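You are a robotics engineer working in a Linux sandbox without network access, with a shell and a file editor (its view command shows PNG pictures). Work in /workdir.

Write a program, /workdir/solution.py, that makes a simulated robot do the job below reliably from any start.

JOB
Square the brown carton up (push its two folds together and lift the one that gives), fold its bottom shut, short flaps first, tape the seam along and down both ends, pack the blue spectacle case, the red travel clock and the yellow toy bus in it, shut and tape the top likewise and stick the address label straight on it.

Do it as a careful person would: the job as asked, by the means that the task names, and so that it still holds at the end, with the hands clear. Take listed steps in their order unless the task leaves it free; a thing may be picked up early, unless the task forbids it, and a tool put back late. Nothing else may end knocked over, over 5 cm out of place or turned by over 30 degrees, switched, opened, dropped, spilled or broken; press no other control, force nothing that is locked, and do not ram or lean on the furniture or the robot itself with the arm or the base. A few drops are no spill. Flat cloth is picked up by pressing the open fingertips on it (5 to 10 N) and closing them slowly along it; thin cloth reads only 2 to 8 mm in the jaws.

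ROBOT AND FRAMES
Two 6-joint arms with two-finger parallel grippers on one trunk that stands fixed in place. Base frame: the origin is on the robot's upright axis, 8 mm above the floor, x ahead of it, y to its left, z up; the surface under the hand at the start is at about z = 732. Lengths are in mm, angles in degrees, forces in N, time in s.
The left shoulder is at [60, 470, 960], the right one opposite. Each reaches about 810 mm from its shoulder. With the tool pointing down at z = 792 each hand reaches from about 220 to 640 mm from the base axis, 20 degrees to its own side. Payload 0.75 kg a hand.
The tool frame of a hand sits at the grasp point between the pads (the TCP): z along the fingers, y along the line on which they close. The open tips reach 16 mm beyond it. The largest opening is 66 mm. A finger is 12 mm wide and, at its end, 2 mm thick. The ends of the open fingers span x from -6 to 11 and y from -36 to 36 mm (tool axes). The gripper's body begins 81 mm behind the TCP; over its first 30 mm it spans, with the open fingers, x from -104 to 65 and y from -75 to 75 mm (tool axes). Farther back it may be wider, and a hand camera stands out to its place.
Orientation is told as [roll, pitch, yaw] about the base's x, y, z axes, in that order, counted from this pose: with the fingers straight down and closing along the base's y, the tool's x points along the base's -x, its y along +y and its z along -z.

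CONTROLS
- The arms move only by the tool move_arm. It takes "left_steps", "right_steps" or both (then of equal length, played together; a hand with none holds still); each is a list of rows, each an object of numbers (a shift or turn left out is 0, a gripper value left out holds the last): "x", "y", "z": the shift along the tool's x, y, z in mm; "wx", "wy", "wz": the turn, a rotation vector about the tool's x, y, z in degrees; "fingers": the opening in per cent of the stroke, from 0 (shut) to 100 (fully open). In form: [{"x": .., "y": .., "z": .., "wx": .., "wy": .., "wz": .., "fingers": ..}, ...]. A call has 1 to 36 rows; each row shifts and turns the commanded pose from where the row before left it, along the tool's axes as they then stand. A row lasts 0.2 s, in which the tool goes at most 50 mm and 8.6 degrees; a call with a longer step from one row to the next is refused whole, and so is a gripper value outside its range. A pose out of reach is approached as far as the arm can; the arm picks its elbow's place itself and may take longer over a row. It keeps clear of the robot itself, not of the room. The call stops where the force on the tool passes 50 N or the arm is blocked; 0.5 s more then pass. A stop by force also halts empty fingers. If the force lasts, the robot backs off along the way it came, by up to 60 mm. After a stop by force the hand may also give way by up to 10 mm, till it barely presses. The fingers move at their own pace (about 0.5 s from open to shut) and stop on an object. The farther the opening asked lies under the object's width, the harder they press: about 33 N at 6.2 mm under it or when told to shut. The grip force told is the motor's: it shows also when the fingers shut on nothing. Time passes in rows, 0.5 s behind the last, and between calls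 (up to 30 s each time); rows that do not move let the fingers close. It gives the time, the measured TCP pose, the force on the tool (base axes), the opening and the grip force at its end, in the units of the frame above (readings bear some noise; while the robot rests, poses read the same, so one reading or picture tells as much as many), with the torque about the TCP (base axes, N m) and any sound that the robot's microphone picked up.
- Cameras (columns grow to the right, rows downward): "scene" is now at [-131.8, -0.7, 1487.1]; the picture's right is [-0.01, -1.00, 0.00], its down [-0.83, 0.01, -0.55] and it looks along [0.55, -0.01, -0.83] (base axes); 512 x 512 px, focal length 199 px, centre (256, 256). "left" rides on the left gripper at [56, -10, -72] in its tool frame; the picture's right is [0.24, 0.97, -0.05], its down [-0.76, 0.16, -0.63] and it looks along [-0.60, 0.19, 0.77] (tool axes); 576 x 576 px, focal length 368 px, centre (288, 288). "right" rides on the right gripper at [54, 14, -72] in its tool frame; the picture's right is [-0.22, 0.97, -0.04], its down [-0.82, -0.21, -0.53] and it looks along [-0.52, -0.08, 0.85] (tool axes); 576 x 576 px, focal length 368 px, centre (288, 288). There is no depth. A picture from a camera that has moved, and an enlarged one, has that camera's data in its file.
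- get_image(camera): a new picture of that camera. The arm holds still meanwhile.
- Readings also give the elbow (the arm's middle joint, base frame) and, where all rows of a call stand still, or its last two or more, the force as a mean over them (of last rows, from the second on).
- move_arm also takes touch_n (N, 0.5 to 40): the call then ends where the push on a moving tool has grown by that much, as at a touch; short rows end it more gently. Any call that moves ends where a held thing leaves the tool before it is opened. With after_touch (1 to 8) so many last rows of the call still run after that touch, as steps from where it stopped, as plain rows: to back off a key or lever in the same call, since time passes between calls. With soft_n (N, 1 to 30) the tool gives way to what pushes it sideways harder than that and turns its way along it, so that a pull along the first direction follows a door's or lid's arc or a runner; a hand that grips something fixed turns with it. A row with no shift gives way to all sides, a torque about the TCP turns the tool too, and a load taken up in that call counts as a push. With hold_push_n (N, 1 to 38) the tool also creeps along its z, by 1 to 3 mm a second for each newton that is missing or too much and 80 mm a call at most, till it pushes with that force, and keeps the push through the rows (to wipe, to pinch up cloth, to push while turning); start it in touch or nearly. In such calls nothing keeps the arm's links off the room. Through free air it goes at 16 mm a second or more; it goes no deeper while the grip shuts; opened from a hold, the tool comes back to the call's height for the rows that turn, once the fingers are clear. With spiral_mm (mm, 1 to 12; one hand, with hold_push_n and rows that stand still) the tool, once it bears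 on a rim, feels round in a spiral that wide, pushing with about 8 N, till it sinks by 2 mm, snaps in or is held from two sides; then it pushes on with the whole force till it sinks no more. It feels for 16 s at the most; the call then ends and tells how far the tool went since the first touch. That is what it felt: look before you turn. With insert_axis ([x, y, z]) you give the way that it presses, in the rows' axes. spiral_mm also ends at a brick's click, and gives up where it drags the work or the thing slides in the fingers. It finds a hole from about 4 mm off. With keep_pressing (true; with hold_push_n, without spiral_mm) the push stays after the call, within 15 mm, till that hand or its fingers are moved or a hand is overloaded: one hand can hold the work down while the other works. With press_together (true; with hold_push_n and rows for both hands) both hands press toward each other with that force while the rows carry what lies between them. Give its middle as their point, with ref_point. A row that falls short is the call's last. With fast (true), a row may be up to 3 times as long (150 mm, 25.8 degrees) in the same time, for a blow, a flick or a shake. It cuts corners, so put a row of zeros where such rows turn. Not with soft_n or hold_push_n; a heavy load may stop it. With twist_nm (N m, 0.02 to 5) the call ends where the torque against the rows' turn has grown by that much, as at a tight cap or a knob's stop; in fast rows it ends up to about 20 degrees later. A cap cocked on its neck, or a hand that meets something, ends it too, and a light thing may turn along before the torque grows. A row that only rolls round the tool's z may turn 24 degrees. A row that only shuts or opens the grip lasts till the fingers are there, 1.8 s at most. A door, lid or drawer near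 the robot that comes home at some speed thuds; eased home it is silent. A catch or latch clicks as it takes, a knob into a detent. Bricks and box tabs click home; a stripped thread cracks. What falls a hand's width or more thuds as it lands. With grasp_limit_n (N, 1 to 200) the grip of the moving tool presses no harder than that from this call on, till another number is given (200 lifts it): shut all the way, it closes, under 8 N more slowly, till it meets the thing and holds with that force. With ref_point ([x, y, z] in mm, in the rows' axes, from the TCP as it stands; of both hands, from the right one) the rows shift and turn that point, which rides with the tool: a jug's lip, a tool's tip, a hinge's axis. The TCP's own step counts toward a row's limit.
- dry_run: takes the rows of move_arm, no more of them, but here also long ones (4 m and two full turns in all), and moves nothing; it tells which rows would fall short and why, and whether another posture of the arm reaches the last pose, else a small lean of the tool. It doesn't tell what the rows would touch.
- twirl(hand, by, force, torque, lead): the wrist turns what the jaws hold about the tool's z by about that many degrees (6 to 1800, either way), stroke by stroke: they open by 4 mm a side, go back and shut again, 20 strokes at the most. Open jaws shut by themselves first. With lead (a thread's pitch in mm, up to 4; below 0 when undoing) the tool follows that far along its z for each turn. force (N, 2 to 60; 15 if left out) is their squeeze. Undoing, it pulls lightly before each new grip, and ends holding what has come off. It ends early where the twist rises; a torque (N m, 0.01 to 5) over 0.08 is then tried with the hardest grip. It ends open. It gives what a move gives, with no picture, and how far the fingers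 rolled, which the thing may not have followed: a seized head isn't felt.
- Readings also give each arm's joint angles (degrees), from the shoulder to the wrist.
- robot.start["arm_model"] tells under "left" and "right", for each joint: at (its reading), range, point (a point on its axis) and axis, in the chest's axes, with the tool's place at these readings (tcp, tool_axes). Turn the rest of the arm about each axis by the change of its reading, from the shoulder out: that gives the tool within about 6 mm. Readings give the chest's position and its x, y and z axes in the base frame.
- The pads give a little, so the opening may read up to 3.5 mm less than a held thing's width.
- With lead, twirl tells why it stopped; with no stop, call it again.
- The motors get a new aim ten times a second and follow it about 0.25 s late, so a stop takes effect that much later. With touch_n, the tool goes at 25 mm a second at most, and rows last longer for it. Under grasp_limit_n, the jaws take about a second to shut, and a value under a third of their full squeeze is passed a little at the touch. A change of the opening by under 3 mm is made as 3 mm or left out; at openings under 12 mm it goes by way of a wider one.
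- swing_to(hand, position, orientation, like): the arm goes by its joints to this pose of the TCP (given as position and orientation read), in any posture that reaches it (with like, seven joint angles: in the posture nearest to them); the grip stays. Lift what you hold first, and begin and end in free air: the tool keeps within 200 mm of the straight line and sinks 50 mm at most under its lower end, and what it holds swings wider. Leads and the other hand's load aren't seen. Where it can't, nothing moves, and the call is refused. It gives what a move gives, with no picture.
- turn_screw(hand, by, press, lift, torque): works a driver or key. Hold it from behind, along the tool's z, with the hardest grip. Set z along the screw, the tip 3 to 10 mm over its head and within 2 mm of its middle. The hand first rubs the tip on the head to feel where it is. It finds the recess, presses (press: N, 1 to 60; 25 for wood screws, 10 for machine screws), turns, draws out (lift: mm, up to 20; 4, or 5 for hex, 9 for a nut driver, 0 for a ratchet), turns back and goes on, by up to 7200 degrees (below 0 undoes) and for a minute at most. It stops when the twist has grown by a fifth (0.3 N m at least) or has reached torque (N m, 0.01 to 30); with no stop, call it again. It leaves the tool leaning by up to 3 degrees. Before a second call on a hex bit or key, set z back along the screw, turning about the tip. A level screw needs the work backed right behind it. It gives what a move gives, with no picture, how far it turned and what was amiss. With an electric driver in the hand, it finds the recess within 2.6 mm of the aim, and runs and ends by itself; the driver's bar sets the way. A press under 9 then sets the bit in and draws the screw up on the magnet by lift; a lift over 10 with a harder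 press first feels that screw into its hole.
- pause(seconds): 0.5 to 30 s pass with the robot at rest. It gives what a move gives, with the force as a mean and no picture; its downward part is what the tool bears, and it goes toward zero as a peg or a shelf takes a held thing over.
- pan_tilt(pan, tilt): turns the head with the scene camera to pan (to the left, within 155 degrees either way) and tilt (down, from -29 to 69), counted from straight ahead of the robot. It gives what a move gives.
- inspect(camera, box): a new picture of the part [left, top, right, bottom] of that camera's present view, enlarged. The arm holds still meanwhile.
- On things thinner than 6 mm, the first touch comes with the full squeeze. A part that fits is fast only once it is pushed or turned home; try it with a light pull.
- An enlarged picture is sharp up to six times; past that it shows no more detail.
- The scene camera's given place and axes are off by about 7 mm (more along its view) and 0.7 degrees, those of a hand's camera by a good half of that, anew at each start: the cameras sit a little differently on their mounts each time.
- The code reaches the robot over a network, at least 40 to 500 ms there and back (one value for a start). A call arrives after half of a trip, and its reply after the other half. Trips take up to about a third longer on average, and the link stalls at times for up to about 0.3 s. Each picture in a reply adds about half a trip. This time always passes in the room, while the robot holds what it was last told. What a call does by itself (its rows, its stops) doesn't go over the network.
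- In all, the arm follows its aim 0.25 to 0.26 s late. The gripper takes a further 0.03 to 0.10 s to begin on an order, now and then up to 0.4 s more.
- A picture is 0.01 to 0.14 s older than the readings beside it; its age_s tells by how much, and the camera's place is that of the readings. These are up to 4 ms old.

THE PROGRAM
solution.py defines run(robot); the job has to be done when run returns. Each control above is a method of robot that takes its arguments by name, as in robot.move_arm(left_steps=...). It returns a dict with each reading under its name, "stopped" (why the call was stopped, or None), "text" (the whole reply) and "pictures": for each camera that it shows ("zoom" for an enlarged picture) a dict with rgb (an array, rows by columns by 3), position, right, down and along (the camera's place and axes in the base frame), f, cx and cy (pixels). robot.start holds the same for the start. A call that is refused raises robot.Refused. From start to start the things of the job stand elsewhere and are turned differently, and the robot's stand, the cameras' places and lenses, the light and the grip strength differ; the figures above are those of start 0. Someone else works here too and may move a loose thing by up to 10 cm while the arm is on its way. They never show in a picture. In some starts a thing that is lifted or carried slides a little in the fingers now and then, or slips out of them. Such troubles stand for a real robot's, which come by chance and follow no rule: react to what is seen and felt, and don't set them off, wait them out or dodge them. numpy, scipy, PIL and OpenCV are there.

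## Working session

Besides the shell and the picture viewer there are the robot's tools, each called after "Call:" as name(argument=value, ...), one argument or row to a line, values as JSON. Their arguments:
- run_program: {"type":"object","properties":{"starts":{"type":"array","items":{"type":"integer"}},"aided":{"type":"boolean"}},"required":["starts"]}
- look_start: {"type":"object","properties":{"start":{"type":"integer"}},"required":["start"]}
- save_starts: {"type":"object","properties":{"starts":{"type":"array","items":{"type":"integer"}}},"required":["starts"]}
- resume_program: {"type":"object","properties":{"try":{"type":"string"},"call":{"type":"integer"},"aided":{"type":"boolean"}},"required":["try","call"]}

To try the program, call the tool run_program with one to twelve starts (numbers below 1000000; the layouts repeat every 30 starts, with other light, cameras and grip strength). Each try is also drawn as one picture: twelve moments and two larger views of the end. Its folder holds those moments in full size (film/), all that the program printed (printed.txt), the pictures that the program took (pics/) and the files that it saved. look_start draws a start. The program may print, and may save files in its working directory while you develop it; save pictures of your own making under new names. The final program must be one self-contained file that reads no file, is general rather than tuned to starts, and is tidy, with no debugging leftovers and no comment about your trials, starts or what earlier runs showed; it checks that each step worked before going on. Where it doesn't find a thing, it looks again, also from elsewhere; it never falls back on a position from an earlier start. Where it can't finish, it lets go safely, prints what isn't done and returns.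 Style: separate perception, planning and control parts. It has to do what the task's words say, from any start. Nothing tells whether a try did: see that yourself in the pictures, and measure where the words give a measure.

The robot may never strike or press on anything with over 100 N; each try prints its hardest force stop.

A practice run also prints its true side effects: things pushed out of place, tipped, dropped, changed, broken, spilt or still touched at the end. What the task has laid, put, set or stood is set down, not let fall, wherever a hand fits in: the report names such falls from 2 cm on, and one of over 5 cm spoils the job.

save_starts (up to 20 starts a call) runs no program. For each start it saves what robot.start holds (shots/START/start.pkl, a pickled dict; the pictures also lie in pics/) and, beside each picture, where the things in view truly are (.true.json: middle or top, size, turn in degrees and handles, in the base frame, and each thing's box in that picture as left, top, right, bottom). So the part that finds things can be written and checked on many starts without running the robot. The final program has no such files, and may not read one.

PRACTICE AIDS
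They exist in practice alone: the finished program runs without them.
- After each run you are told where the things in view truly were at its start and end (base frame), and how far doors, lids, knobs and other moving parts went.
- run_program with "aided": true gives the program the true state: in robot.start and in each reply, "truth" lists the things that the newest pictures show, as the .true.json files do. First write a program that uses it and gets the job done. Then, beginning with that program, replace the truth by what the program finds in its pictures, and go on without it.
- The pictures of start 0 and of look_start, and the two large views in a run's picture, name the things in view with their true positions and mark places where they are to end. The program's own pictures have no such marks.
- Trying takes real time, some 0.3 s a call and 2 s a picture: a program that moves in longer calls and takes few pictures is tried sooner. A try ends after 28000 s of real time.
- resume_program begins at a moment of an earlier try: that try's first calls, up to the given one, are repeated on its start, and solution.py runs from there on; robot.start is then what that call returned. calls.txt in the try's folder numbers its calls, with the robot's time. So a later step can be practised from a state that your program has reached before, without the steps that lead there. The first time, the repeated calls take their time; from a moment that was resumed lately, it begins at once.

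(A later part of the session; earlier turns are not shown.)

```bash
cd /workdir; fs=""; for s in 90 92 95 105 106 98 99 100 102 103 108; do fs="$fs $(ls runs/132_start$s/p*look_at_carton.png | tail -1)"; done; python3 dev/mont.py 4 450 $fs; sed -n '/get_ready done/,$p' runs/132_start101/log.txt | cut -c1-150 | grep -v "^fits\|^there" | awk '/room/{c++} c>=2' | head -70
```

```text
room 0.51 [35, 68, 13]
#104 drag R [320,-262,742] sf[3,-1,-2] F[-4,-5,8] w0
#105 advance R [320,-262,741] sf[3,-1,-1] F[-7,-5,12] w0
#106 advance R [321,-262,741] sf[2,7,-1] F[-8,-12,21] w0
#107 advance R [322,-260,741] sf[1,14,0] F[-12,-22,27] w0
#108 advance R [322,-228,747] sf[0,-11,-4] F[-1,-1,-2] w0
#109 advance R [318,-224,743] sf[4,-6,-1] F[-1,-1,1] w0
#110 advance R [315,-220,740] sf[6,-2,1] F[-2,-2,1] w0
#111 advance R [316,-215,738] sf[5,1,2] F[-1,-1,0] w0
#112 advance R [314,-208,736] sf[6,2,3] F[0,-1,1] w0
#113 advance R [314,-201,735] sf[6,3,4] F[-1,0,1] w0
#114 advance R [314,-194,734] sf[6,4,4] F[0,-1,1] w0
#115 advance R [315,-192,733] sf[5,2,3] F[-1,-1,1] w0
#116 advance R [317,-189,733] sf[3,-1,2] F[0,-1,1] w0
#117 drag R [316,-189,762] sf[1,0,-1] F[2,0,-1] w0
#118 t=242 view look_at_carton<_look2 bw=178 lw=2 [308.0, -335.0, 732.0] -103.0 0
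  carton q=0.27 len=1168 [305, -333, 732] yaw -103.4 corner 3.0 [0, 0, 0, 0]
#119 t=242 view look_at_carton<_look2 bw=178 lw=2 [308.0, -335.0, 732.0] -103.0 0
  carton q=0.25 len=1176 [306, -334, 732] yaw -103.4 corner 2.0 [0, 0, 0, 0]
room 0.51 [35, 67, 13]
#121 drag R [323,-265,741] sf[1,4,-1] F[-10,-12,20] w0
#122 advance R [323,-265,741] sf[1,4,-1] F[-4,-7,17] w0
#123 advance R [323,-265,741] sf[1,4,0] F[-6,-6,14] w0
#124 advance R [323,-265,742] sf[1,3,0] F[-5,-6,8] w0
#125 advance R [324,-263,741] sf[-1,10,0] F[-12,-18,26] w0
#126 advance R [322,-241,746] sf[1,-5,-3] F[-1,0,0] w0
#127 advance R [320,-239,741] sf[3,2,1] F[-3,-2,5] w0
#128 advance R [320,-239,740] sf[2,9,1] F[-10,-14,21] w0
#129 advance R [322,-226,743] sf[0,5,0] F[-1,0,1] w0
#130 advance R [318,-215,740] sf[3,2,1] F[-1,0,1] w0
#131 advance R [317,-210,738] sf[4,4,2] F[-2,-1,2] w0
#132 advance R [317,-203,736] sf[3,5,3] F[-2,0,0] w0
#133 advance R [316,-197,733] sf[4,7,6] F[-1,-1,1] w0
#134 advance R [316,-197,733] sf[4,7,5] F[-3,-4,5] w0
#135 advance R [316,-197,733] sf[4,7,5] F[-6,-10,13] w0
#136 drag R [317,-197,761] sf[-1,0,0] F[1,1,-1] w0
#137 t=273 view look_at_carton<_look2 bw=178 lw=2 [309.0, -334.0, 732.0] -103.0 0
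  carton q=0.25 len=1259 [307, -332, 732] yaw -103.5 corner 2.0 [0, 0, 0, 0]
room 0.51 [34, 65, 14]
#139 drag R [326,-261,742] sf[-2,2,-1] F[-5,-6,10] w0
#140 advance R [326,-261,742] sf[-2,2,-1] F[-2,-2,7] w0
#141 advance R [327,-261,741] sf[-3,10,-1] F[-4,-12,20] w0
#142 advance R [327,-261,741] sf[-4,19,0] F[-9,-22,27] w0
#143 advance R [320,-222,748] sf[3,-11,-5] F[-2,-1,0] w0
#144 advance R [321,-221,743] sf[1,-4,-1] F[-1,-1,1] w0
#145 advance R [320,-216,740] sf[2,0,1] F[-1,0,0] w0
#146 advance R [319,-210,738] sf[2,3,2] F[-2,-1,0] w0
#147 advance R [320,-203,736] sf[1,4,3] F[-1,-1,1] w0
#148 advance R [318,-196,734] sf[2,6,4] F[-2,0,0] w0
#149 advance R [319,-194,734] sf[1,4,3] F[-1,-2,1] w0
#150 advance R [321,-193,734] sf[-1,3,2] F[-2,-1,0] w0
#151 drag R [322,-194,762] sf[-1,1,0] F[1,1,-2] w0
#152 t=298 view look_at_carton<_look2 bw=178 lw=2 [309.0, -333.0, 732.0] -103.0 0
  carton q=0.25 len=1233 [308, -332, 732] yaw -103.6 corner 2.0 [0, 0, 0, 0]
room 0.51 [34, 64, 14]
#154 drag R [325,-261,741] sf[1,3,-1] F[-10,-10,17] w0
#155 advance R [325,-261,741] sf[0,3,-1] F[-4,-6,14] w0
#156 advance R [325,-261,741] sf[0,2,0] F[-6,-6,13] w0
#157 advance R [326,-261,741] sf[-1,11,0] F[-13,-19,28] w0
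#158 advance R [323,-236,745] sf[1,-6,-3] F[0,0,0] w0
#159 advance R [321,-233,741] sf[2,0,0] F[0,-1,2] w0
#160 advance R [321,-233,740] sf[1,8,1] F[-5,-9,14] w0
#161 advance R [322,-232,740] sf[0,16,1] F[-14,-23,28] w0
#162 advance R [319,-200,747] sf[2,-8,-4] F[-1,-1,0] w0
#163 advance R [319,-197,745] sf[1,-2,-3] F[-2,-1,1] w0
#164 advance R [317,-193,741] sf[3,3,0] F[-1,-2,0] w0
#165 advance R [316,-193,738] sf[4,3,2] F[0,-1,2] w0
#166 advance R [316,-193,736] sf[4,3,3] F[0,-1,2] w0
#167 drag R [316,-193,765] sf[0,-1,-1] F[0,1,-2] w0
#168 t=322 view look_at_carton<_look2 bw=178 lw=2 [310.0, -331.0, 732.0] -103.0 0
```

View /workdir/tmp/m.png

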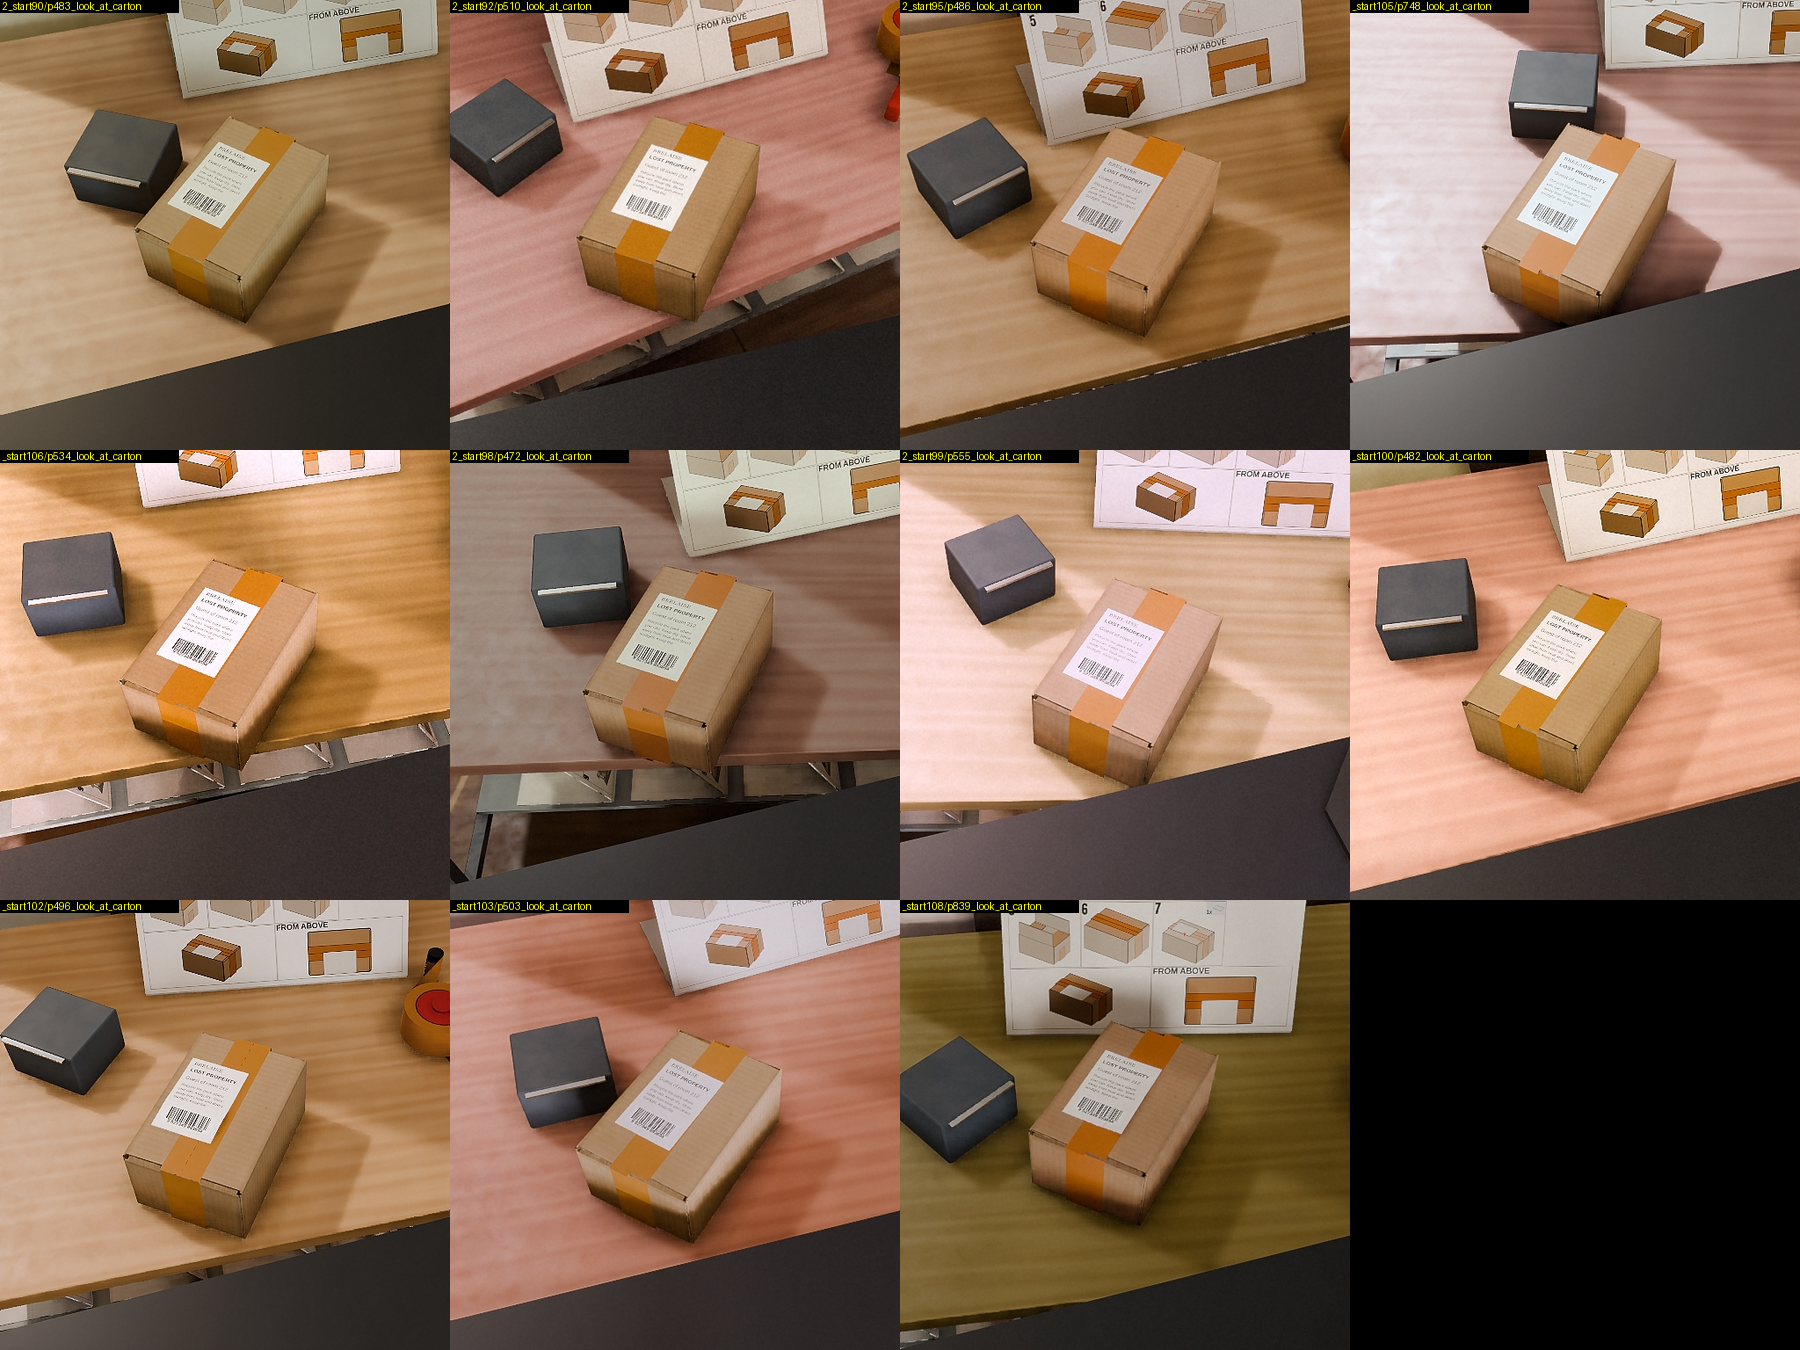

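```bash
cd /workdir; ls runs/132_start101/*.png | head -30 | xargs -n1 basename | tr '\n' ' '; python3 dev/mont.py 2 700 runs/132_start101/p102*.png runs/132_start101/p118*.png;  sed -n '/get_ready done/,$p' runs/132_start101/log.txt | cut -c1-150 | grep -v "^fits\|^there" | awk '/room/{c++} c==1' | head -30;  sed -n '/get_ready done/,$p' runs/132_start101/log.txt | grep "room\|view look_at_c" | tail -12; grep -A22 "room 0.54" runs/131_start71/log.txt | cut -c1-100 | head -30
```

```text
film.png p006_survey.png p007_genexpr.png p008_genexpr.png p011_raw.png p014_raw.png p017_raw.png p020_raw.png p024_raw.png p027_raw.png p062_survey.png p063_genexpr.png p064_genexpr.png p065_look_at_carton.png p066_look_at_carton.png p067_look.png p084_look.png p087_is_gone.png p100_look.png p101_look_at_carton.png p102_look_at_carton.png p118_look_at_carton.png p119_look_at_carton.png p137_look_at_carton.png p152_look_at_carton.png p168_look_at_carton.png p169_look_at_carton.png p185_look_at_carton.png p186_look_at_carton.png p202_look_at_carton.png room 0.51 [35, 68, 13] bus
#67 t=125 view look<look_for bw=178 [307.0, -336.0, 732.0] -103.0 0
found toy bus ([396, -112, 750], -174, np.float64(1.17))
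#69 drag L [393,-114,773] sf[2,2,-3] F[-2,3,5] w0
#70 advance L [394,-115,773] sf[2,2,-3] F[-2,0,6] w0
#71 advance L [393,-114,773] sf[2,2,-3] F[-2,1,6] w0
#72 advance L [393,-114,773] sf[2,2,-4] F[0,1,9] w0
#73 advance L [395,-109,773] sf[5,5,-4] F[1,-4,6] w0
#74 advance L [401,-101,773] sf[3,4,-4] F[1,-4,7] w0
#75 advance L [406,-92,773] sf[3,2,-5] F[2,-2,8] w0
#76 advance L [410,-85,773] sf[3,3,-5] F[1,-3,7] w0
#77 advance L [415,-77,773] sf[2,2,-5] F[1,-3,9] w0
#78 advance L [418,-70,773] sf[3,2,-5] F[1,-5,10] w0
#79 advance L [423,-61,772] sf[3,1,-5] F[0,-3,10] w0
#80 advance L [423,-61,772] sf[3,1,-5] F[-2,-1,10] w0
#81 advance L [423,-61,772] sf[3,1,-5] F[-2,-1,11] w0
#82 drag L [422,-62,803] sf[1,1,-3] F[0,0,-2] w0
PRINT Once more, since the toy bus had to be pulled nearer.
#84 t=174 view look<look_for bw=178 [307.0, -336.0, 732.0] -103.0 0
found toy bus ([424, -59, 750], -174, np.float64(1.12))
#87 t=183 view is_gone<straddle bw=178 lw=2 [307.0, -336.0, 732.0] -103.0 0
#88 sinks_to L [426,-60,760] sf[2,-2,2] F[1,1,0] w66
#89 sinks_to L [426,-59,746] sf[2,-3,4] F[-1,2,0] w66
#90 grasp L [426,-60,746] sf[2,-2,4] F[-1,2,5] w35
#91 pick_up L [428,-64,803] sf[0,2,-3] F[0,-2,-2] w35
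#93 set_down L [382,178,757] sf[1,-4,2] F[-1,0,0] w35
#94 set_down L [382,178,752] sf[1,-5,2] F[0,1,0] w35
#95 set_down L [382,179,747] sf[1,-5,3] F[-1,2,0] w35
#96 release L [382,178,747] sf[1,-4,3] F[-1,1,0] w35
#97 release L [382,178,747] sf[1,-5,3] F[-1,1,1] w66
#265 t=484 view look_at_carton<_look2 bw=178 lw=2 [314.0, -324.0, 732.0] -104.0 0
room 0.51 [45, 52, 16]
#279 t=508 view look_at_carton<_look2 bw=178 lw=2 [314.0, -323.0, 732.0] -104.0 0
room 0.51 [29, 54, 14]
#294 t=534 view look_at_carton<_look2 bw=178 lw=2 [315.0, -322.0, 732.0] -104.0 0
#295 t=534 view look_at_carton<_look2 bw=178 lw=2 [315.0, -322.0, 732.0] -104.0 0
room 0.51 [29, 52, 14]
#309 t=561 view look_at_carton<_look2 bw=178 lw=2 [315.0, -321.0, 732.0] -104.0 0
#310 t=561 view look_at_carton<_look2 bw=178 lw=2 [315.0, -321.0, 732.0] -104.0 0
    raise Cramped('there is no room for the hands')
<run_path>.Cramped: there is no room for the hands
PRINT FAILED square_up #310 Cramped('there is no room for the hands')
room 0.54 [67, 71, 23]
#67 drag R [322,-260,742] sf[4,-2,-2] F[-3,-1,5] w0
#68 advance R [323,-259,742] sf[2,-3,-2] F[0,1,5] w0
#69 advance R [323,-259,742] sf[2,-4,-2] F[-2,-1,11] w0
#70 advance R [324,-258,741] sf[1,4,-1] F[-4,-6,16] w0
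#71 advance R [325,-248,741] sf[0,2,-1] F[-1,-4,8] w0
#72 advance R [322,-240,741] sf[3,2,-1] F[0,-3,6] w0
#73 advance R [322,-231,741] sf[4,1,-1] F[0,-3,9] w0
#74 advance R [317,-219,738] sf[8,-3,2] F[-2,-1,1] w0
#75 advance R [316,-213,736] sf[9,-1,3] F[-3,-1,1] w0
#76 advance R [317,-207,735] sf[8,1,3] F[-1,-2,2] w0
#77 advance R [318,-198,734] sf[7,1,3] F[0,-1,2] w0
#78 advance R [320,-190,734] sf[5,1,3] F[-1,-1,1] w0
#79 advance R [322,-189,733] sf[4,0,2] F[-1,-1,2] w0
#80 advance R [322,-189,733] sf[4,-1,1] F[-2,0,1] w0
#81 drag R [319,-189,760] sf[2,1,1] F[1,0,-2] w0
#82 t=141 view look_at_carton<_look2 bw=178 lw=2 [307.0, -335.0, 732.0] -103.0 0
  carton q=0.22 len=1283 [308, -334, 732] yaw -103.0 corner 2.0 [0, 0, 0, 0]
room 0.54 [66, 70, 23]
#84 drag R [324,-262,742] sf[0,1,-2] F[-2,-2,6] w0
#85 advance R [325,-262,742] sf[0,1,-2] F[0,-1,4] w0
#86 advance R [325,-261,742] sf[0,0,-2] F[-3,-1,10] w0
#87 advance R [326,-258,742] sf[-2,5,-2] F[-3,-6,15] w0
#88 advance R [326,-250,742] sf[-2,5,-1] F[0,-4,7] w0
#89 advance R [325,-240,741] sf[0,3,-1] F[0,-4,10] w0
#90 advance R [323,-230,741] sf[1,1,-1] F[0,-4,10] w0
#91 advance R [320,-221,740] sf[5,0,0] F[-1,-1,0] w0
#92 advance R [318,-217,736] sf[7,3,3] F[-1,-1,2] w0
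#93 advance R [321,-209,734] sf[4,4,4] F[-1,-1,0] w0
#94 advance R [323,-201,734] sf[2,4,3] F[-2,-1,1] w0
```

View /workdir/tmp/m.png

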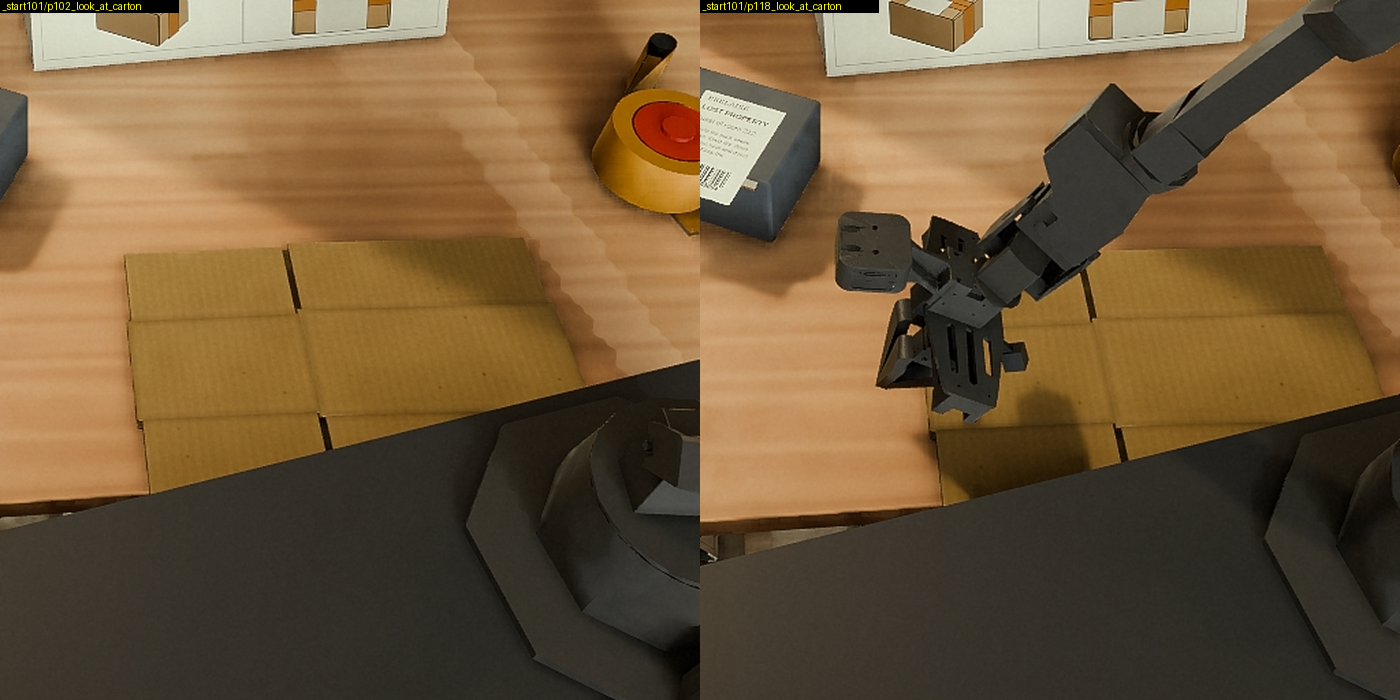

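```bash
cd /workdir; ls -d runs/*_start11 runs/*_start41 2>/dev/null | tr '\n' ' '; for r in $(ls -d runs/*_start11 | tail -4); do echo $r; grep -m1 -A400 "^room" $r/log.txt | grep -m22 "^room\|advance R\|drag R\|view look_at_c" | cut -c1-110; done; cd dev; cat > ../tmp/t1.py <<'EOF'
import sys; sys.path.insert(0,'/workdir/dev')
from cp import *
for run,n in (('132_start101',118),('131_start71',81),('132_start105',77)):
    try: job=load_job(run,n)
    except Exception as e: print(run,e); continue
    sc=job.scene
    c=pickle.load(open(f'/workdir/runs/{run}/p{n+1:03d}.fit','rb'))[1]
    sc.carton=sc.carton._replace(base=Pose(*c[0]))
    place=plan_flat_place(sc).option[0]
    p=plan_sliding(sc.carton,place,sc.boxes())
    for s,w in p.option.items():
        R=w[1].R; lean=np.degrees(np.arccos(-R[2,2])); f=heading(R[:,2]); roll=(Pose(np.zeros(3),tool_axes(f,lean)).inverse()@w[1]).yaw
        print(run,s,p.slack,w[1].at(TIP),w[-2].at(TIP),'facing',f,'lean',lean,'roll',roll)
EOF
OMP_NUM_THREADS=1 python3 ../tmp/t1.py
```

```text
runs/077_start11 runs/078_start11 runs/084_start11 runs/116_start11 runs/117_start11 runs/118_start11 runs/119_start11 runs/116_start11
room 0.62 [36, 90, 8] case bus
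#80 t=175 view look_at_carton<_look2 bw=178 [307.0, -336.0, 732.0] -103.0 0
room 0.62 [36, 89, 8] bus
#113 t=247 view look_at_carton<_look2 bw=178 [307.0, -336.0, 732.0] -103.0 0
room 0.62 [36, 89, 8]
#115 drag R [323,-262,742] sf[1,-1,-2] F[-3,-3,7] w0
#116 advance R [324,-262,742] sf[1,-1,-1] F[-4,-3,13] w0
#117 advance R [327,-257,741] sf[-1,2,-1] F[-3,-5,13] w0
#118 advance R [326,-248,742] sf[0,2,-1] F[-2,-4,6] w0
#119 advance R [327,-240,742] sf[1,2,-1] F[-3,-4,10] w0
#120 advance R [327,-229,742] sf[2,0,-1] F[-1,-3,7] w0
#121 advance R [329,-221,742] sf[1,1,-1] F[-3,-4,9] w0
#122 advance R [331,-212,742] sf[1,0,-2] F[-2,-3,10] w0
#123 advance R [332,-203,742] sf[1,0,-2] F[-2,-4,9] w0
#124 advance R [332,-195,742] sf[2,0,-2] F[-3,-4,8] w0
#125 advance R [334,-187,742] sf[1,0,-2] F[-2,-4,10] w0
#126 advance R [334,-178,742] sf[2,0,-2] F[-1,-4,8] w0
#127 advance R [336,-169,741] sf[1,-1,-2] F[-3,-4,9] w0
#128 advance R [336,-169,741] sf[1,-1,-2] F[-2,-4,10] w0
#129 advance R [336,-169,741] sf[1,-1,-2] F[-2,-4,10] w0
#130 drag R [336,-168,769] sf[0,-1,0] F[1,1,-3] w0
#131 t=280 view look_at_carton<_look2 bw=178 lw=2 [322.0, -242.0, 732.0] -103.0 0
runs/117_start11
runs/118_start11
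runs/119_start11
132_start101 right 0.7251326041565287 [ 323.45 -261.18  740.25] [ 320.   -190.    740.25] facing 73.04060324048443 lean 29.999999999999993 roll 1.314850981137011e-15
131_start71 right 0.7346995173764054 [ 324.65 -260.83  740.36] [ 325.21 -189.54  740.36] facing 72.73986863699145 lean 29.999999999999993 roll 7.137866866751083e-16Traceback (most recent call last):
  File "/workdir/dev/../tmp/t1.py", line 7, in <module>
    c=pickle.load(open(f'/workdir/runs/{run}/p{n+1:03d}.fit','rb'))[1]
                  ~~~~^^^^^^^^^^^^^^^^^^^^^^^^^^^^^^^^^^^^^^^^^^^^
FileNotFoundError: [Errno 2] No such file or directory: '/workdir/runs/132_start105/p078.fit'
```

```bash
cd /workdir; cat > dev/drags.py <<'EOF'
import re,glob,sys,numpy as np
for g in sys.argv[1:]:
  for f in sorted(glob.glob(f'/workdir/runs/{g}/log.txt')):
    L=open(f).read().split('\n'); cur=None; last=None; what=None
    for l in L:
        if l.startswith('room'): what='carton' if l.strip().endswith(']') else 'item'; want=l
        if l.startswith('found'): what='item'
        m=re.match(r'  carton q=\S+ len=\d+ \[(-?\d+), (-?\d+).*yaw (\S+)',l)
        if m:
            now=np.array([float(x) for x in m.groups()])
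            if cur:
                out=[]
                for s,v in cur.items():
                    v=np.array(v); n=v[:,5]; lat=np.hypot(v[:,3],v[:,4]); ok=n>5
                    out.append(f'{s} from{v[0,:2].astype(int)} by{(v[-1,:2]-v[0,:2]).astype(int)} mu {np.median(lat[ok]/n[ok]) if ok.any() else 0:.2f} maxN {n.max():.0f}')
                print(f.split('/')[3],*out,'moved',(now-last).round().astype(int))
            cur=None; last=now
        if ' advance ' in l and what=='carton':
            cur=cur or {}
            for s,a,b in re.findall(r'([LR]) \[([-\d,]+)\] sf\S+ F\[([-\d,]+)\]',l): cur.setdefault(s,[]).append([float(x) for x in (a+','+b).split(',')])
EOF
python3 dev/drags.py '116_*' '125_*' '131_*' '132_*' | awk '{c[$1]++} c[$1]<=3'
```

```text
116_start1 R from[ 308 -206] by[ 5 44] mu 0.77 maxN 25 moved [ 4 25 -4]
116_start10 L from[ 423 -101] by[-9 12] mu 0.59 maxN 9 R from[ 367 -256] by[ 2 11] mu 0.40 maxN 16 moved [-2  0  0]
116_start10 L from[ 420 -100] by[-6 10] mu 0.64 maxN 9 R from[ 368 -257] by[-1 10] mu 0.52 maxN 17 moved [-1  1  0]
116_start10 L from[ 421 -101] by[-6 10] mu 0.98 maxN 9 R from[ 367 -255] by[3 6] mu 0.58 maxN 17 moved [-1  1  0]
116_start11 R from[ 324 -262] by[12 93] mu 0.47 maxN 13 moved [14 95  0]
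116_start11 L from[ 338 -170] by[1 0] mu 0.29 maxN 11 R from[ 304 -328] by[21 -5] mu 0.57 maxN 17 moved [10  0  7]
116_start15 R from[ 299 -351] by[ 23 162] mu 0.45 maxN 10 moved [ 21 166   4]
116_start15 L from[ 318 -189] by[16 18] mu 0.14 maxN 11 R from[ 272 -343] by[54  8] mu 0.69 maxN 10 moved [33 14 12]
116_start16 R from[516 -33] by[-76   6] mu 0.45 maxN 10 moved [-77   6   0]
116_start16 L from[437 -29] by[-27   1] mu 0.47 maxN 10 R from[ 391 -187] by[-5 -6] mu 0.24 maxN 11 moved [-19  -3   7]
116_start20 L from[ 439 -103] by[-8 15] mu 0.45 maxN 11 R from[ 495 -257] by[ 9 18] mu 0.39 maxN 11 moved [-2 16  4]
116_start20 L from[438 -89] by[-2  3] mu 0.52 maxN 8 R from[ 502 -241] by[1 1] mu 0.77 maxN 11 moved [-2  3  1]
116_start21 L from[ 369 -145] by[-50  14] mu 1.12 maxN 12 R from[ 336 -305] by[-15   6] mu 0.50 maxN 14 moved [-23   6   5]
116_start21 L from[ 344 -137] by[-4  7] mu 0.63 maxN 12 R from[ 323 -301] by[2 8] mu 0.65 maxN 26 moved [1 1 0]
116_start21 L from[ 316 -153] by[ 2 21] mu 0.73 maxN 11 R from[ 308 -316] by[14 20] mu 0.49 maxN 18 moved [ 2 22  4]
116_start25 L from[340 -91] by[-26  -1] mu 0.52 maxN 10 R from[ 309 -249] by[13 -5] mu 0.50 maxN 12 moved [-1  0  2]
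116_start25 L from[343 -88] by[-19   0] mu 0.62 maxN 10 R from[ 312 -251] by[ 8 -3] mu 0.40 maxN 16 moved [0 2 1]
116_start25 L from[340 -89] by[-28  -3] mu 0.50 maxN 11 R from[ 315 -249] by[ 6 -6] mu 0.37 maxN 12 moved [-1  0  2]
116_start29 L from[496 -25] by[-54  -7] mu 0.44 maxN 10 R from[ 497 -186] by[-6 -1] mu 0.25 maxN 11 moved [-31  -1  16]
125_start1 R from[ 307 -205] by[ 7 38] mu 0.94 maxN 23 moved [ 2 27 -4]
125_start15 R from[ 301 -347] by[ 21 158] mu 0.41 maxN 16 moved [  0 172 -19]
125_start15 R from[ 216 -314] by[109   2] mu 0.00 maxN 2 moved [-1  1 -1]
125_start15 R from[ 216 -315] by[89  1] mu 0.00 maxN 2 moved [-1  1  0]
125_start16 R from[515 -35] by[-74   5] mu 0.51 maxN 11 moved [-71   4   5]
125_start16 L from[437 -29] by[-23   0] mu 0.46 maxN 10 R from[ 403 -192] by[-16  -1] mu 0.28 maxN 11 moved [-22  -3   2]
125_start32 L from[ 391 -118] by[-8  7] mu 0.29 maxN 10 R from[ 423 -278] by[-9  6] mu 0.52 maxN 10 moved [-9  8 -1]
125_start33 R from[ 366 -205] by[-5 36] mu 0.56 maxN 17 moved [-4 37  0]
125_start34 L from[484  22] by[-151   40] mu 1.12 maxN 12 R from[360 -87] by[-21  -3] mu 0.43 maxN 13 moved [-78  31  38]
125_start34 L from[365  78] by[-25  -7] mu 0.70 maxN 12 R from[335 -85] by[-11  -9] mu 0.58 maxN 11 moved [-17  -7   4]
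125_start52 L from[446  36] by[-47 -10] mu 0.62 maxN 10 R from[ 431 -122] by[ 4 -9] mu 0.32 maxN 13 moved [-22  -8  14]
125_start52 L from[411  31] by[-4  1] mu 0.48 maxN 9 R from[ 432 -133] by[0 2] mu 0.33 maxN 12 moved [-4  3  1]
125_start56 L from[252 -55] by[ 52 -35] mu 0.94 maxN 12 R from[ 274 -217] by[ 57 -34] mu 0.50 maxN 17 moved [ 53 -33   2]
131_start62 L from[ 391 -117] by[-6  6] mu 0.77 maxN 10 R from[ 426 -275] by[-10   2] mu 0.59 maxN 13 moved [-8  4 -1]
131_start69 R from[ 323 -211] by[ 1 23] mu 0.71 maxN 19 moved [ 2 11  0]
131_start70 L from[ 422 -103] by[-9 14] mu 0.55 maxN 9 R from[ 370 -257] by[1 8] mu 0.49 maxN 12 moved [-3  5  1]
131_start70 L from[417 -98] by[-5  8] mu 0.24 maxN 9 R from[ 371 -253] by[0 3] mu 0.45 maxN 12 moved [-1  3  0]
131_start71 R from[ 323 -259] by[-1 70] mu 0.45 maxN 16 moved [0 1 0]
131_start71 R from[ 325 -262] by[ 0 71] mu 0.40 maxN 15 moved [0 1 0]
131_start71 R from[ 327 -262] by[-1 70] mu 0.40 maxN 10 moved [0 1 0]
131_start73 R from[ 391 -168] by[-37  20] mu 0.36 maxN 12 moved [-37  22   2]
131_start75 R from[ 298 -348] by[ 23 160] mu 0.25 maxN 13 moved [ 25 161  -1]
131_start76 R from[515 -32] by[-79 -15] mu 0.60 maxN 10 moved [-70 -13   6]
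131_start76 L from[434 -50] by[-23   0] mu 0.52 maxN 11 R from[ 407 -210] by[-19  -3] mu 0.45 maxN 10 moved [-22  -1   1]
131_start78 L from[ 390 -157] by[-34   6] mu 0.83 maxN 9 R from[ 378 -318] by[-16   4] mu 0.36 maxN 11 moved [-27   7   6]
132_start100 L from[ 421 -103] by[-9 12] mu 0.71 maxN 9 R from[ 370 -257] by[1 8] mu 0.33 maxN 11 moved [-8 13  4]
132_start101 R from[ 320 -262] by[-3 73] mu 0.72 maxN 27 moved [-1  2  0]
132_start101 R from[ 323 -265] by[-7 68] mu 0.83 maxN 26 moved [1 2 0]
132_start101 R from[ 326 -261] by[-5 68] mu 0.63 maxN 27 moved [1 0 0]
132_start103 R from[ 397 -169] by[-39  19] mu 0.40 maxN 10 moved [-37  19   2]
132_start103 L from[ 358 -150] by[19 21] mu 0.44 maxN 10 R from[ 322 -311] by[25 20] mu 0.38 maxN 15 moved [24 23  1]
132_start105 R from[ 300 -348] by[ 22 159] mu 0.46 maxN 17 moved [ 28 156   7]
132_start105 L from[ 319 -192] by[2 2] mu 0.34 maxN 10 R from[ 280 -351] by[40 -3] mu 0.56 maxN 28 moved [10  0  7]
132_start105 L from[ 322 -188] by[-1  0] mu 0.24 maxN 10 R from[ 304 -353] by[19 -2] mu 0.40 maxN 18 moved [9 3 6]
132_start106 L from[519 -39] by[-81   6] mu 0.61 maxN 10 R from[ 466 -191] by[-10  -5] mu 0.22 maxN 11 moved [-49   3  23]
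132_start108 L from[ 391 -157] by[-40   4] mu 0.60 maxN 10 R from[ 377 -317] by[-34   5] mu 0.41 maxN 12 moved [-6  1 -1]
132_start108 L from[ 394 -153] by[-34   4] mu 0.60 maxN 8 R from[ 375 -318] by[-29   3] mu 0.51 maxN 10 moved [-3  2 -1]
132_start108 L from[ 389 -153] by[-32   5] mu 0.64 maxN 10 R from[ 371 -319] by[-27   3] mu 0.41 maxN 11 moved [-5  1  0]
132_start92 L from[ 388 -116] by[-5  5] mu 0.25 maxN 10 R from[ 425 -274] by[-8  2] mu 0.62 maxN 10 moved [-8  2 -2]
132_start99 R from[ 324 -213] by[ 1 22] mu 0.56 maxN 12 moved [-1 24  0]
```

```bash
cd /workdir; cat > tmp/x.py <<'EOF'

def trial(job):
    for along, facing, lean, roll, shift in ((30,73,30,0,(0,-25)), (30,73,30,90,(0,25)), (30,40,0,0,(0,25)), (30,40,15,0,(0,25)), (30,40,15,90,(0,-25)), (30,10,30,-90,(0,-25)), (30,10,30,-90,(0,25)),
                                  (90,73,30,0,(0,25)), (30,73,30,0,(0,25))):
        c = job.find_lying_carton()
        a = dragged_at(c, along).p; b = a + (*shift, 0)
        spots = [a + 30 * UP, *np.linspace(a, b, 4), b + 25 * UP]
        way = [tip_pose(s, tool_axes(facing, lean, roll)) for s in spots]
        sl = Room('right', job.scene.boxes(), 0).slack(way)
        log('room', along, facing, lean, roll, round(sl, 2), list(shift))
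        if sl > 0: job.drag({'right': way})
    job.find_lying_carton()
EOF
python3 build.py trial 132_start101 101 131_start71 81 tmp/x.py; ls runs/131_start71/calls.txt
```

```text
/workdir/runs/132_start101 []
/workdir/runs/131_start71 []ls: cannot access 'runs/131_start71/calls.txt': No such file or directory
```

Call:
resume_program(
  try="132_start101",
  call=101,
  aided=true,
)

```text
start 101: the program ran to its end; ended at 405 s after 103 calls; force stops 0; side effects: none; picture: runs/133_start101/film.png
truly, at the start (base frame, mm): brown carton middle [307.0, -336.0, 732.0], turned -103.0 degrees; blue spectacle case middle [360.0, 38.0, 749.0], turned -116.0 degrees; brown carton inside top [264.0, -326.0, 804.0], turned -103.0 degrees; red travel clock middle [484.0, 68.0, 744.0], turned 122.0 degrees; yellow toy bus middle [398.0, -114.0, 750.0], turned 6.0 degrees; address label middle [559.0, -119.0, 806.0], turned -128.0 degrees; brown carton back wall middle [275.0, -473.0, 741.0], turned to 178.0 degrees (shut 90.0, open 0.0); brown carton back bottom flap middle [191.0, -453.0, 741.0], turned to 0.0 degrees (shut 90.0, open 0.0); brown carton front bottom flap middle [223.0, -317.0, 732.0], turned to 0.0 degrees (shut 90.0, open 0.0); brown carton left wall middle [315.0, -302.0, 739.0], turned to 2.0 degrees (shut 90.0, open 0.0); brown carton left bottom flap middle [235.0, -283.0, 739.0], turned to 0.0 degrees (shut 90.0, open 0.0); brown carton back top flap middle [360.0, -492.0, 741.0], turned to 0.0 degrees (shut 90.0, open 0.0); brown carton front top flap middle [391.0, -356.0, 732.0], turned to 0.0 degrees (shut 90.0, open 0.0); brown carton left top flap middle [396.0, -321.0, 739.0], turned to 0.0 degrees (shut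 90.0, open 0.0); label feeder middle [579.0, -134.0, 768.0], turned -128.0 degrees
truly, at the end (base frame, mm): brown carton middle [310.0, -332.0, 732.0], turned -103.0 degrees; blue spectacle case middle [360.0, 38.0, 749.0], turned -116.0 degrees; brown carton inside top [267.0, -322.0, 804.0], turned -103.0 degrees; red travel clock middle [484.0, 68.0, 744.0], turned 122.0 degrees; yellow toy bus middle [384.0, 180.0, 750.0], turned 8.0 degrees; address label middle [559.0, -119.0, 806.0], turned -128.0 degrees; brown carton left wall middle [318.0, -298.0, 739.0], turned to 2.0 degrees (shut 90.0, open 0.0); brown carton left bottom flap middle [238.0, -279.0, 739.0], turned to 0.0 degrees (shut 90.0, open 0.0); brown carton left top flap middle [399.0, -317.0, 739.0], turned to 0.0 degrees (shut 90.0, open 0.0); brown carton front bottom flap middle [226.0, -312.0, 732.0], turned to 0.0 degrees (shut 90.0, open 0.0); brown carton front top flap middle [394.0, -352.0, 732.0], turned to 0.0 degrees (shut 90.0, open 0.0); brown carton back wall middle [278.0, -468.0, 741.0], turned to 178.0 degrees (shut 90.0, open 0.0); brown carton back bottom flap middle [194.0, -448.0, 741.0], turned to 0.0 degrees (shut 90.0, open 0.0); brown carton back top flap middle [362.0, -489.0, 741.0], turned to 0.0 degrees (shut 90.0, open 0.0); label feeder middle [579.0, -134.0, 768.0], turned -128.0 degrees
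truly, parts that move: brown carton back wall turns from 90 (shut) to 0 (open) degrees: 178 at the start, 178 to 178 on the way, 178 at the end; brown carton back bottom flap turns from 90 (shut) to 0 (open) degrees: 0 at the start, 0 to 0 on the way, 0 at the end; brown carton front bottom flap turns from 90 (shut) to 0 (open) degrees: 0 at the start, 0 to 0 on the way, 0 at the end; brown carton left wall turns from 90 (shut) to 0 (open) degrees: 2 at the start, 2 to 2.1 on the way, 2 at the end; brown carton left bottom flap turns from 90 (shut) to 0 (open) degrees: 0 at the start, 0 to 0 on the way, 0 at the end; brown carton back top flap turns from 90 (shut) to 0 (open) degrees: 0 at the start, 0 to 0 on the way, 0 at the end; brown carton front top flap turns from 90 (shut) to 0 (open) degrees: 0 at the start, 0 to 0 on the way, 0 at the end; brown carton left top flap turns from 90 (shut) to 0 (open) degrees: 0 at the start, 0 to 0 on the way, 0 at the end
```

```bash
cd /workdir; paste <(grep "^room" runs/133_start101/log.txt) <(python3 dev/drags.py '133_*'); grep "^room\|advance" runs/133_start101/log.txt | cut -c1-70 | head -100
```

```text
room 30 73 30 0 1.17 [0, -25]	133_start101 R from[ 321 -262] by[  0 -19] mu 1.11 maxN 12 moved [ 0 -1  0]
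room 30 73 30 90 1.04 [0, 25]	133_start101 R from[ 322 -263] by[-2 27] mu 0.45 maxN 29 moved [0 1 0]
room 30 40 0 0 2.04 [0, 25]	133_start101 R from[ 323 -263] by[-1 35] mu 0.43 maxN 16 moved [0 4 0]
room 30 40 15 0 0.16 [0, 25]	133_start101 R from[ 325 -262] by[-3 28] mu 0.47 maxN 20 moved [0 1 0]
room 30 40 15 90 0.0 [0, -25]	133_start101 R from[ 323 -260] by[ -1 -19] mu 1.13 maxN 12 moved [-1 -1  0]
room 30 10 30 -90 0.87 [0, -25]	133_start101 R from[ 322 -262] by[-1 28] mu 0.60 maxN 18 moved [-3  2  0]
room 30 10 30 -90 0.93 [0, 25]	133_start101 R from[ 306 -319] by[ 0 29] mu 0.71 maxN 24 moved [4 1 0]
room 90 73 30 0 1.3 [0, 25]	133_start101 R from[ 323 -259] by[-2 31] mu 0.75 maxN 25 moved [0 2 0]
room 30 73 30 0 1.0 [0, 25]	
room 30 73 30 0 1.17 [0, -25]
#105 advance R [321,-262,741] sf[2,0,-1] F[-5,-5,10] w0
#106 advance R [322,-264,742] sf[2,-4,-2] F[0,3,2] w0
#107 advance R [322,-267,742] sf[1,-8,-2] F[1,7,4] w0
#108 advance R [321,-272,742] sf[2,-9,-3] F[1,10,8] w0
#109 advance R [321,-279,742] sf[2,-9,-4] F[0,10,9] w0
#110 advance R [321,-280,742] sf[2,-7,-3] F[0,12,12] w0
#111 advance R [321,-281,742] sf[2,-6,-3] F[0,12,9] w0
room 30 73 30 90 1.04 [0, 25]
#117 advance R [322,-263,739] sf[1,0,1] F[1,0,3] w0
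#118 advance R [322,-263,739] sf[1,0,1] F[-2,-1,7] w0
#119 advance R [322,-263,739] sf[1,6,1] F[-2,-6,14] w0
#120 advance R [322,-263,738] sf[1,12,1] F[-13,-20,29] w0
#121 advance R [322,-238,744] sf[1,-6,-3] F[-1,0,0] w0
#122 advance R [319,-236,739] sf[4,-2,2] F[-2,0,2] w0
#123 advance R [320,-236,738] sf[4,-2,2] F[-3,-2,6] w0
#124 advance R [320,-236,738] sf[3,-2,2] F[-3,-2,10] w0
room 30 40 0 0 2.04 [0, 25]
#130 advance R [323,-263,738] sf[0,0,2] F[1,1,1] w0
#131 advance R [323,-263,738] sf[0,0,1] F[1,0,4] w0
#132 advance R [323,-263,738] sf[0,0,1] F[1,-1,7] w0
#133 advance R [323,-263,738] sf[0,7,0] F[-1,-4,12] w0
#134 advance R [324,-263,738] sf[0,13,1] F[-4,-12,16] w0
#135 advance R [325,-254,738] sf[-1,10,1] F[-1,-4,3] w0
#136 advance R [322,-229,738] sf[1,-8,1] F[-2,-1,1] w0
#137 advance R [322,-228,738] sf[2,-10,0] F[-2,0,5] w0
#138 advance R [322,-228,737] sf[2,-9,0] F[-3,2,7] w0
room 30 40 15 0 0.16 [0, 25]
#144 advance R [325,-262,740] sf[-1,2,0] F[-1,-2,7] w0
#145 advance R [325,-262,740] sf[-1,9,0] F[-2,-7,13] w0
#146 advance R [325,-262,740] sf[-1,14,1] F[-4,-15,20] w0
#147 advance R [323,-234,741] sf[1,-8,0] F[-1,0,1] w0
#148 advance R [322,-234,739] sf[2,-1,1] F[-2,-2,6] w0
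#149 advance R [322,-234,739] sf[2,-1,1] F[-1,-2,5] w0
#150 advance R [322,-234,739] sf[2,-1,0] F[-1,-1,6] w0
room 30 40 15 90 0.0 [0, -25]
room 30 10 30 -90 0.87 [0, -25]
#157 advance R [323,-260,739] sf[1,0,1] F[0,-1,5] w0
#158 advance R [323,-260,739] sf[1,0,0] F[-3,-3,8] w0
#159 advance R [323,-260,739] sf[1,-6,0] F[-1,5,2] w0
#160 advance R [323,-264,740] sf[1,-8,-1] F[1,6,6] w0
#161 advance R [322,-270,740] sf[2,-8,-1] F[0,10,8] w0
#162 advance R [322,-277,740] sf[2,-8,-2] F[1,12,10] w0
#163 advance R [322,-279,740] sf[2,-6,-2] F[0,11,10] w0
#164 advance R [322,-279,740] sf[2,-5,-2] F[0,14,12] w0
room 30 10 30 -90 0.93 [0, 25]
#169 advance R [322,-262,739] sf[2,1,1] F[-2,-3,6] w0
#170 advance R [322,-262,739] sf[2,1,1] F[-4,-4,10] w0
#171 advance R [323,-262,739] sf[1,7,1] F[-4,-5,13] w0
#172 advance R [323,-262,739] sf[1,13,1] F[-8,-13,18] w0
#173 advance R [321,-236,742] sf[3,-7,-1] F[-2,0,1] w0
#174 advance R [320,-235,739] sf[4,-1,2] F[-2,-2,4] w0
#175 advance R [320,-235,739] sf[3,-2,1] F[-1,0,4] w0
#176 advance R [321,-234,738] sf[3,-2,1] F[-8,-5,15] w0
room 90 73 30 0 1.3 [0, 25]
#182 advance R [306,-319,743] sf[1,2,-2] F[-6,-6,20] w0
#183 advance R [306,-319,744] sf[1,2,-1] F[-6,-4,8] w0
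#184 advance R [306,-319,743] sf[0,8,-1] F[-11,-15,24] w0
#185 advance R [308,-301,747] sf[-1,-3,-3] F[-1,0,1] w0
#186 advance R [306,-300,743] sf[0,1,0] F[-6,-7,15] w0
#187 advance R [306,-300,743] sf[0,7,1] F[-6,-12,19] w0
#188 advance R [306,-290,745] sf[1,-2,0] F[-1,0,-2] w0
#189 advance R [306,-290,743] sf[0,-2,0] F[-3,-1,5] w0
room 30 73 30 0 1.0 [0, 25]
#195 advance R [323,-259,741] sf[2,1,-1] F[-3,-4,13] w0
#196 advance R [324,-259,741] sf[1,7,0] F[-10,-13,25] w0
#197 advance R [326,-255,742] sf[-1,8,0] F[-1,-2,0] w0
#198 advance R [324,-241,741] sf[1,1,0] F[-4,-7,9] w0
#199 advance R [324,-241,740] sf[1,7,1] F[-8,-14,19] w0
#200 advance R [321,-227,744] sf[4,-7,-2] F[-1,0,-1] w0
#201 advance R [321,-228,741] sf[4,-6,0] F[0,1,3] w0
```

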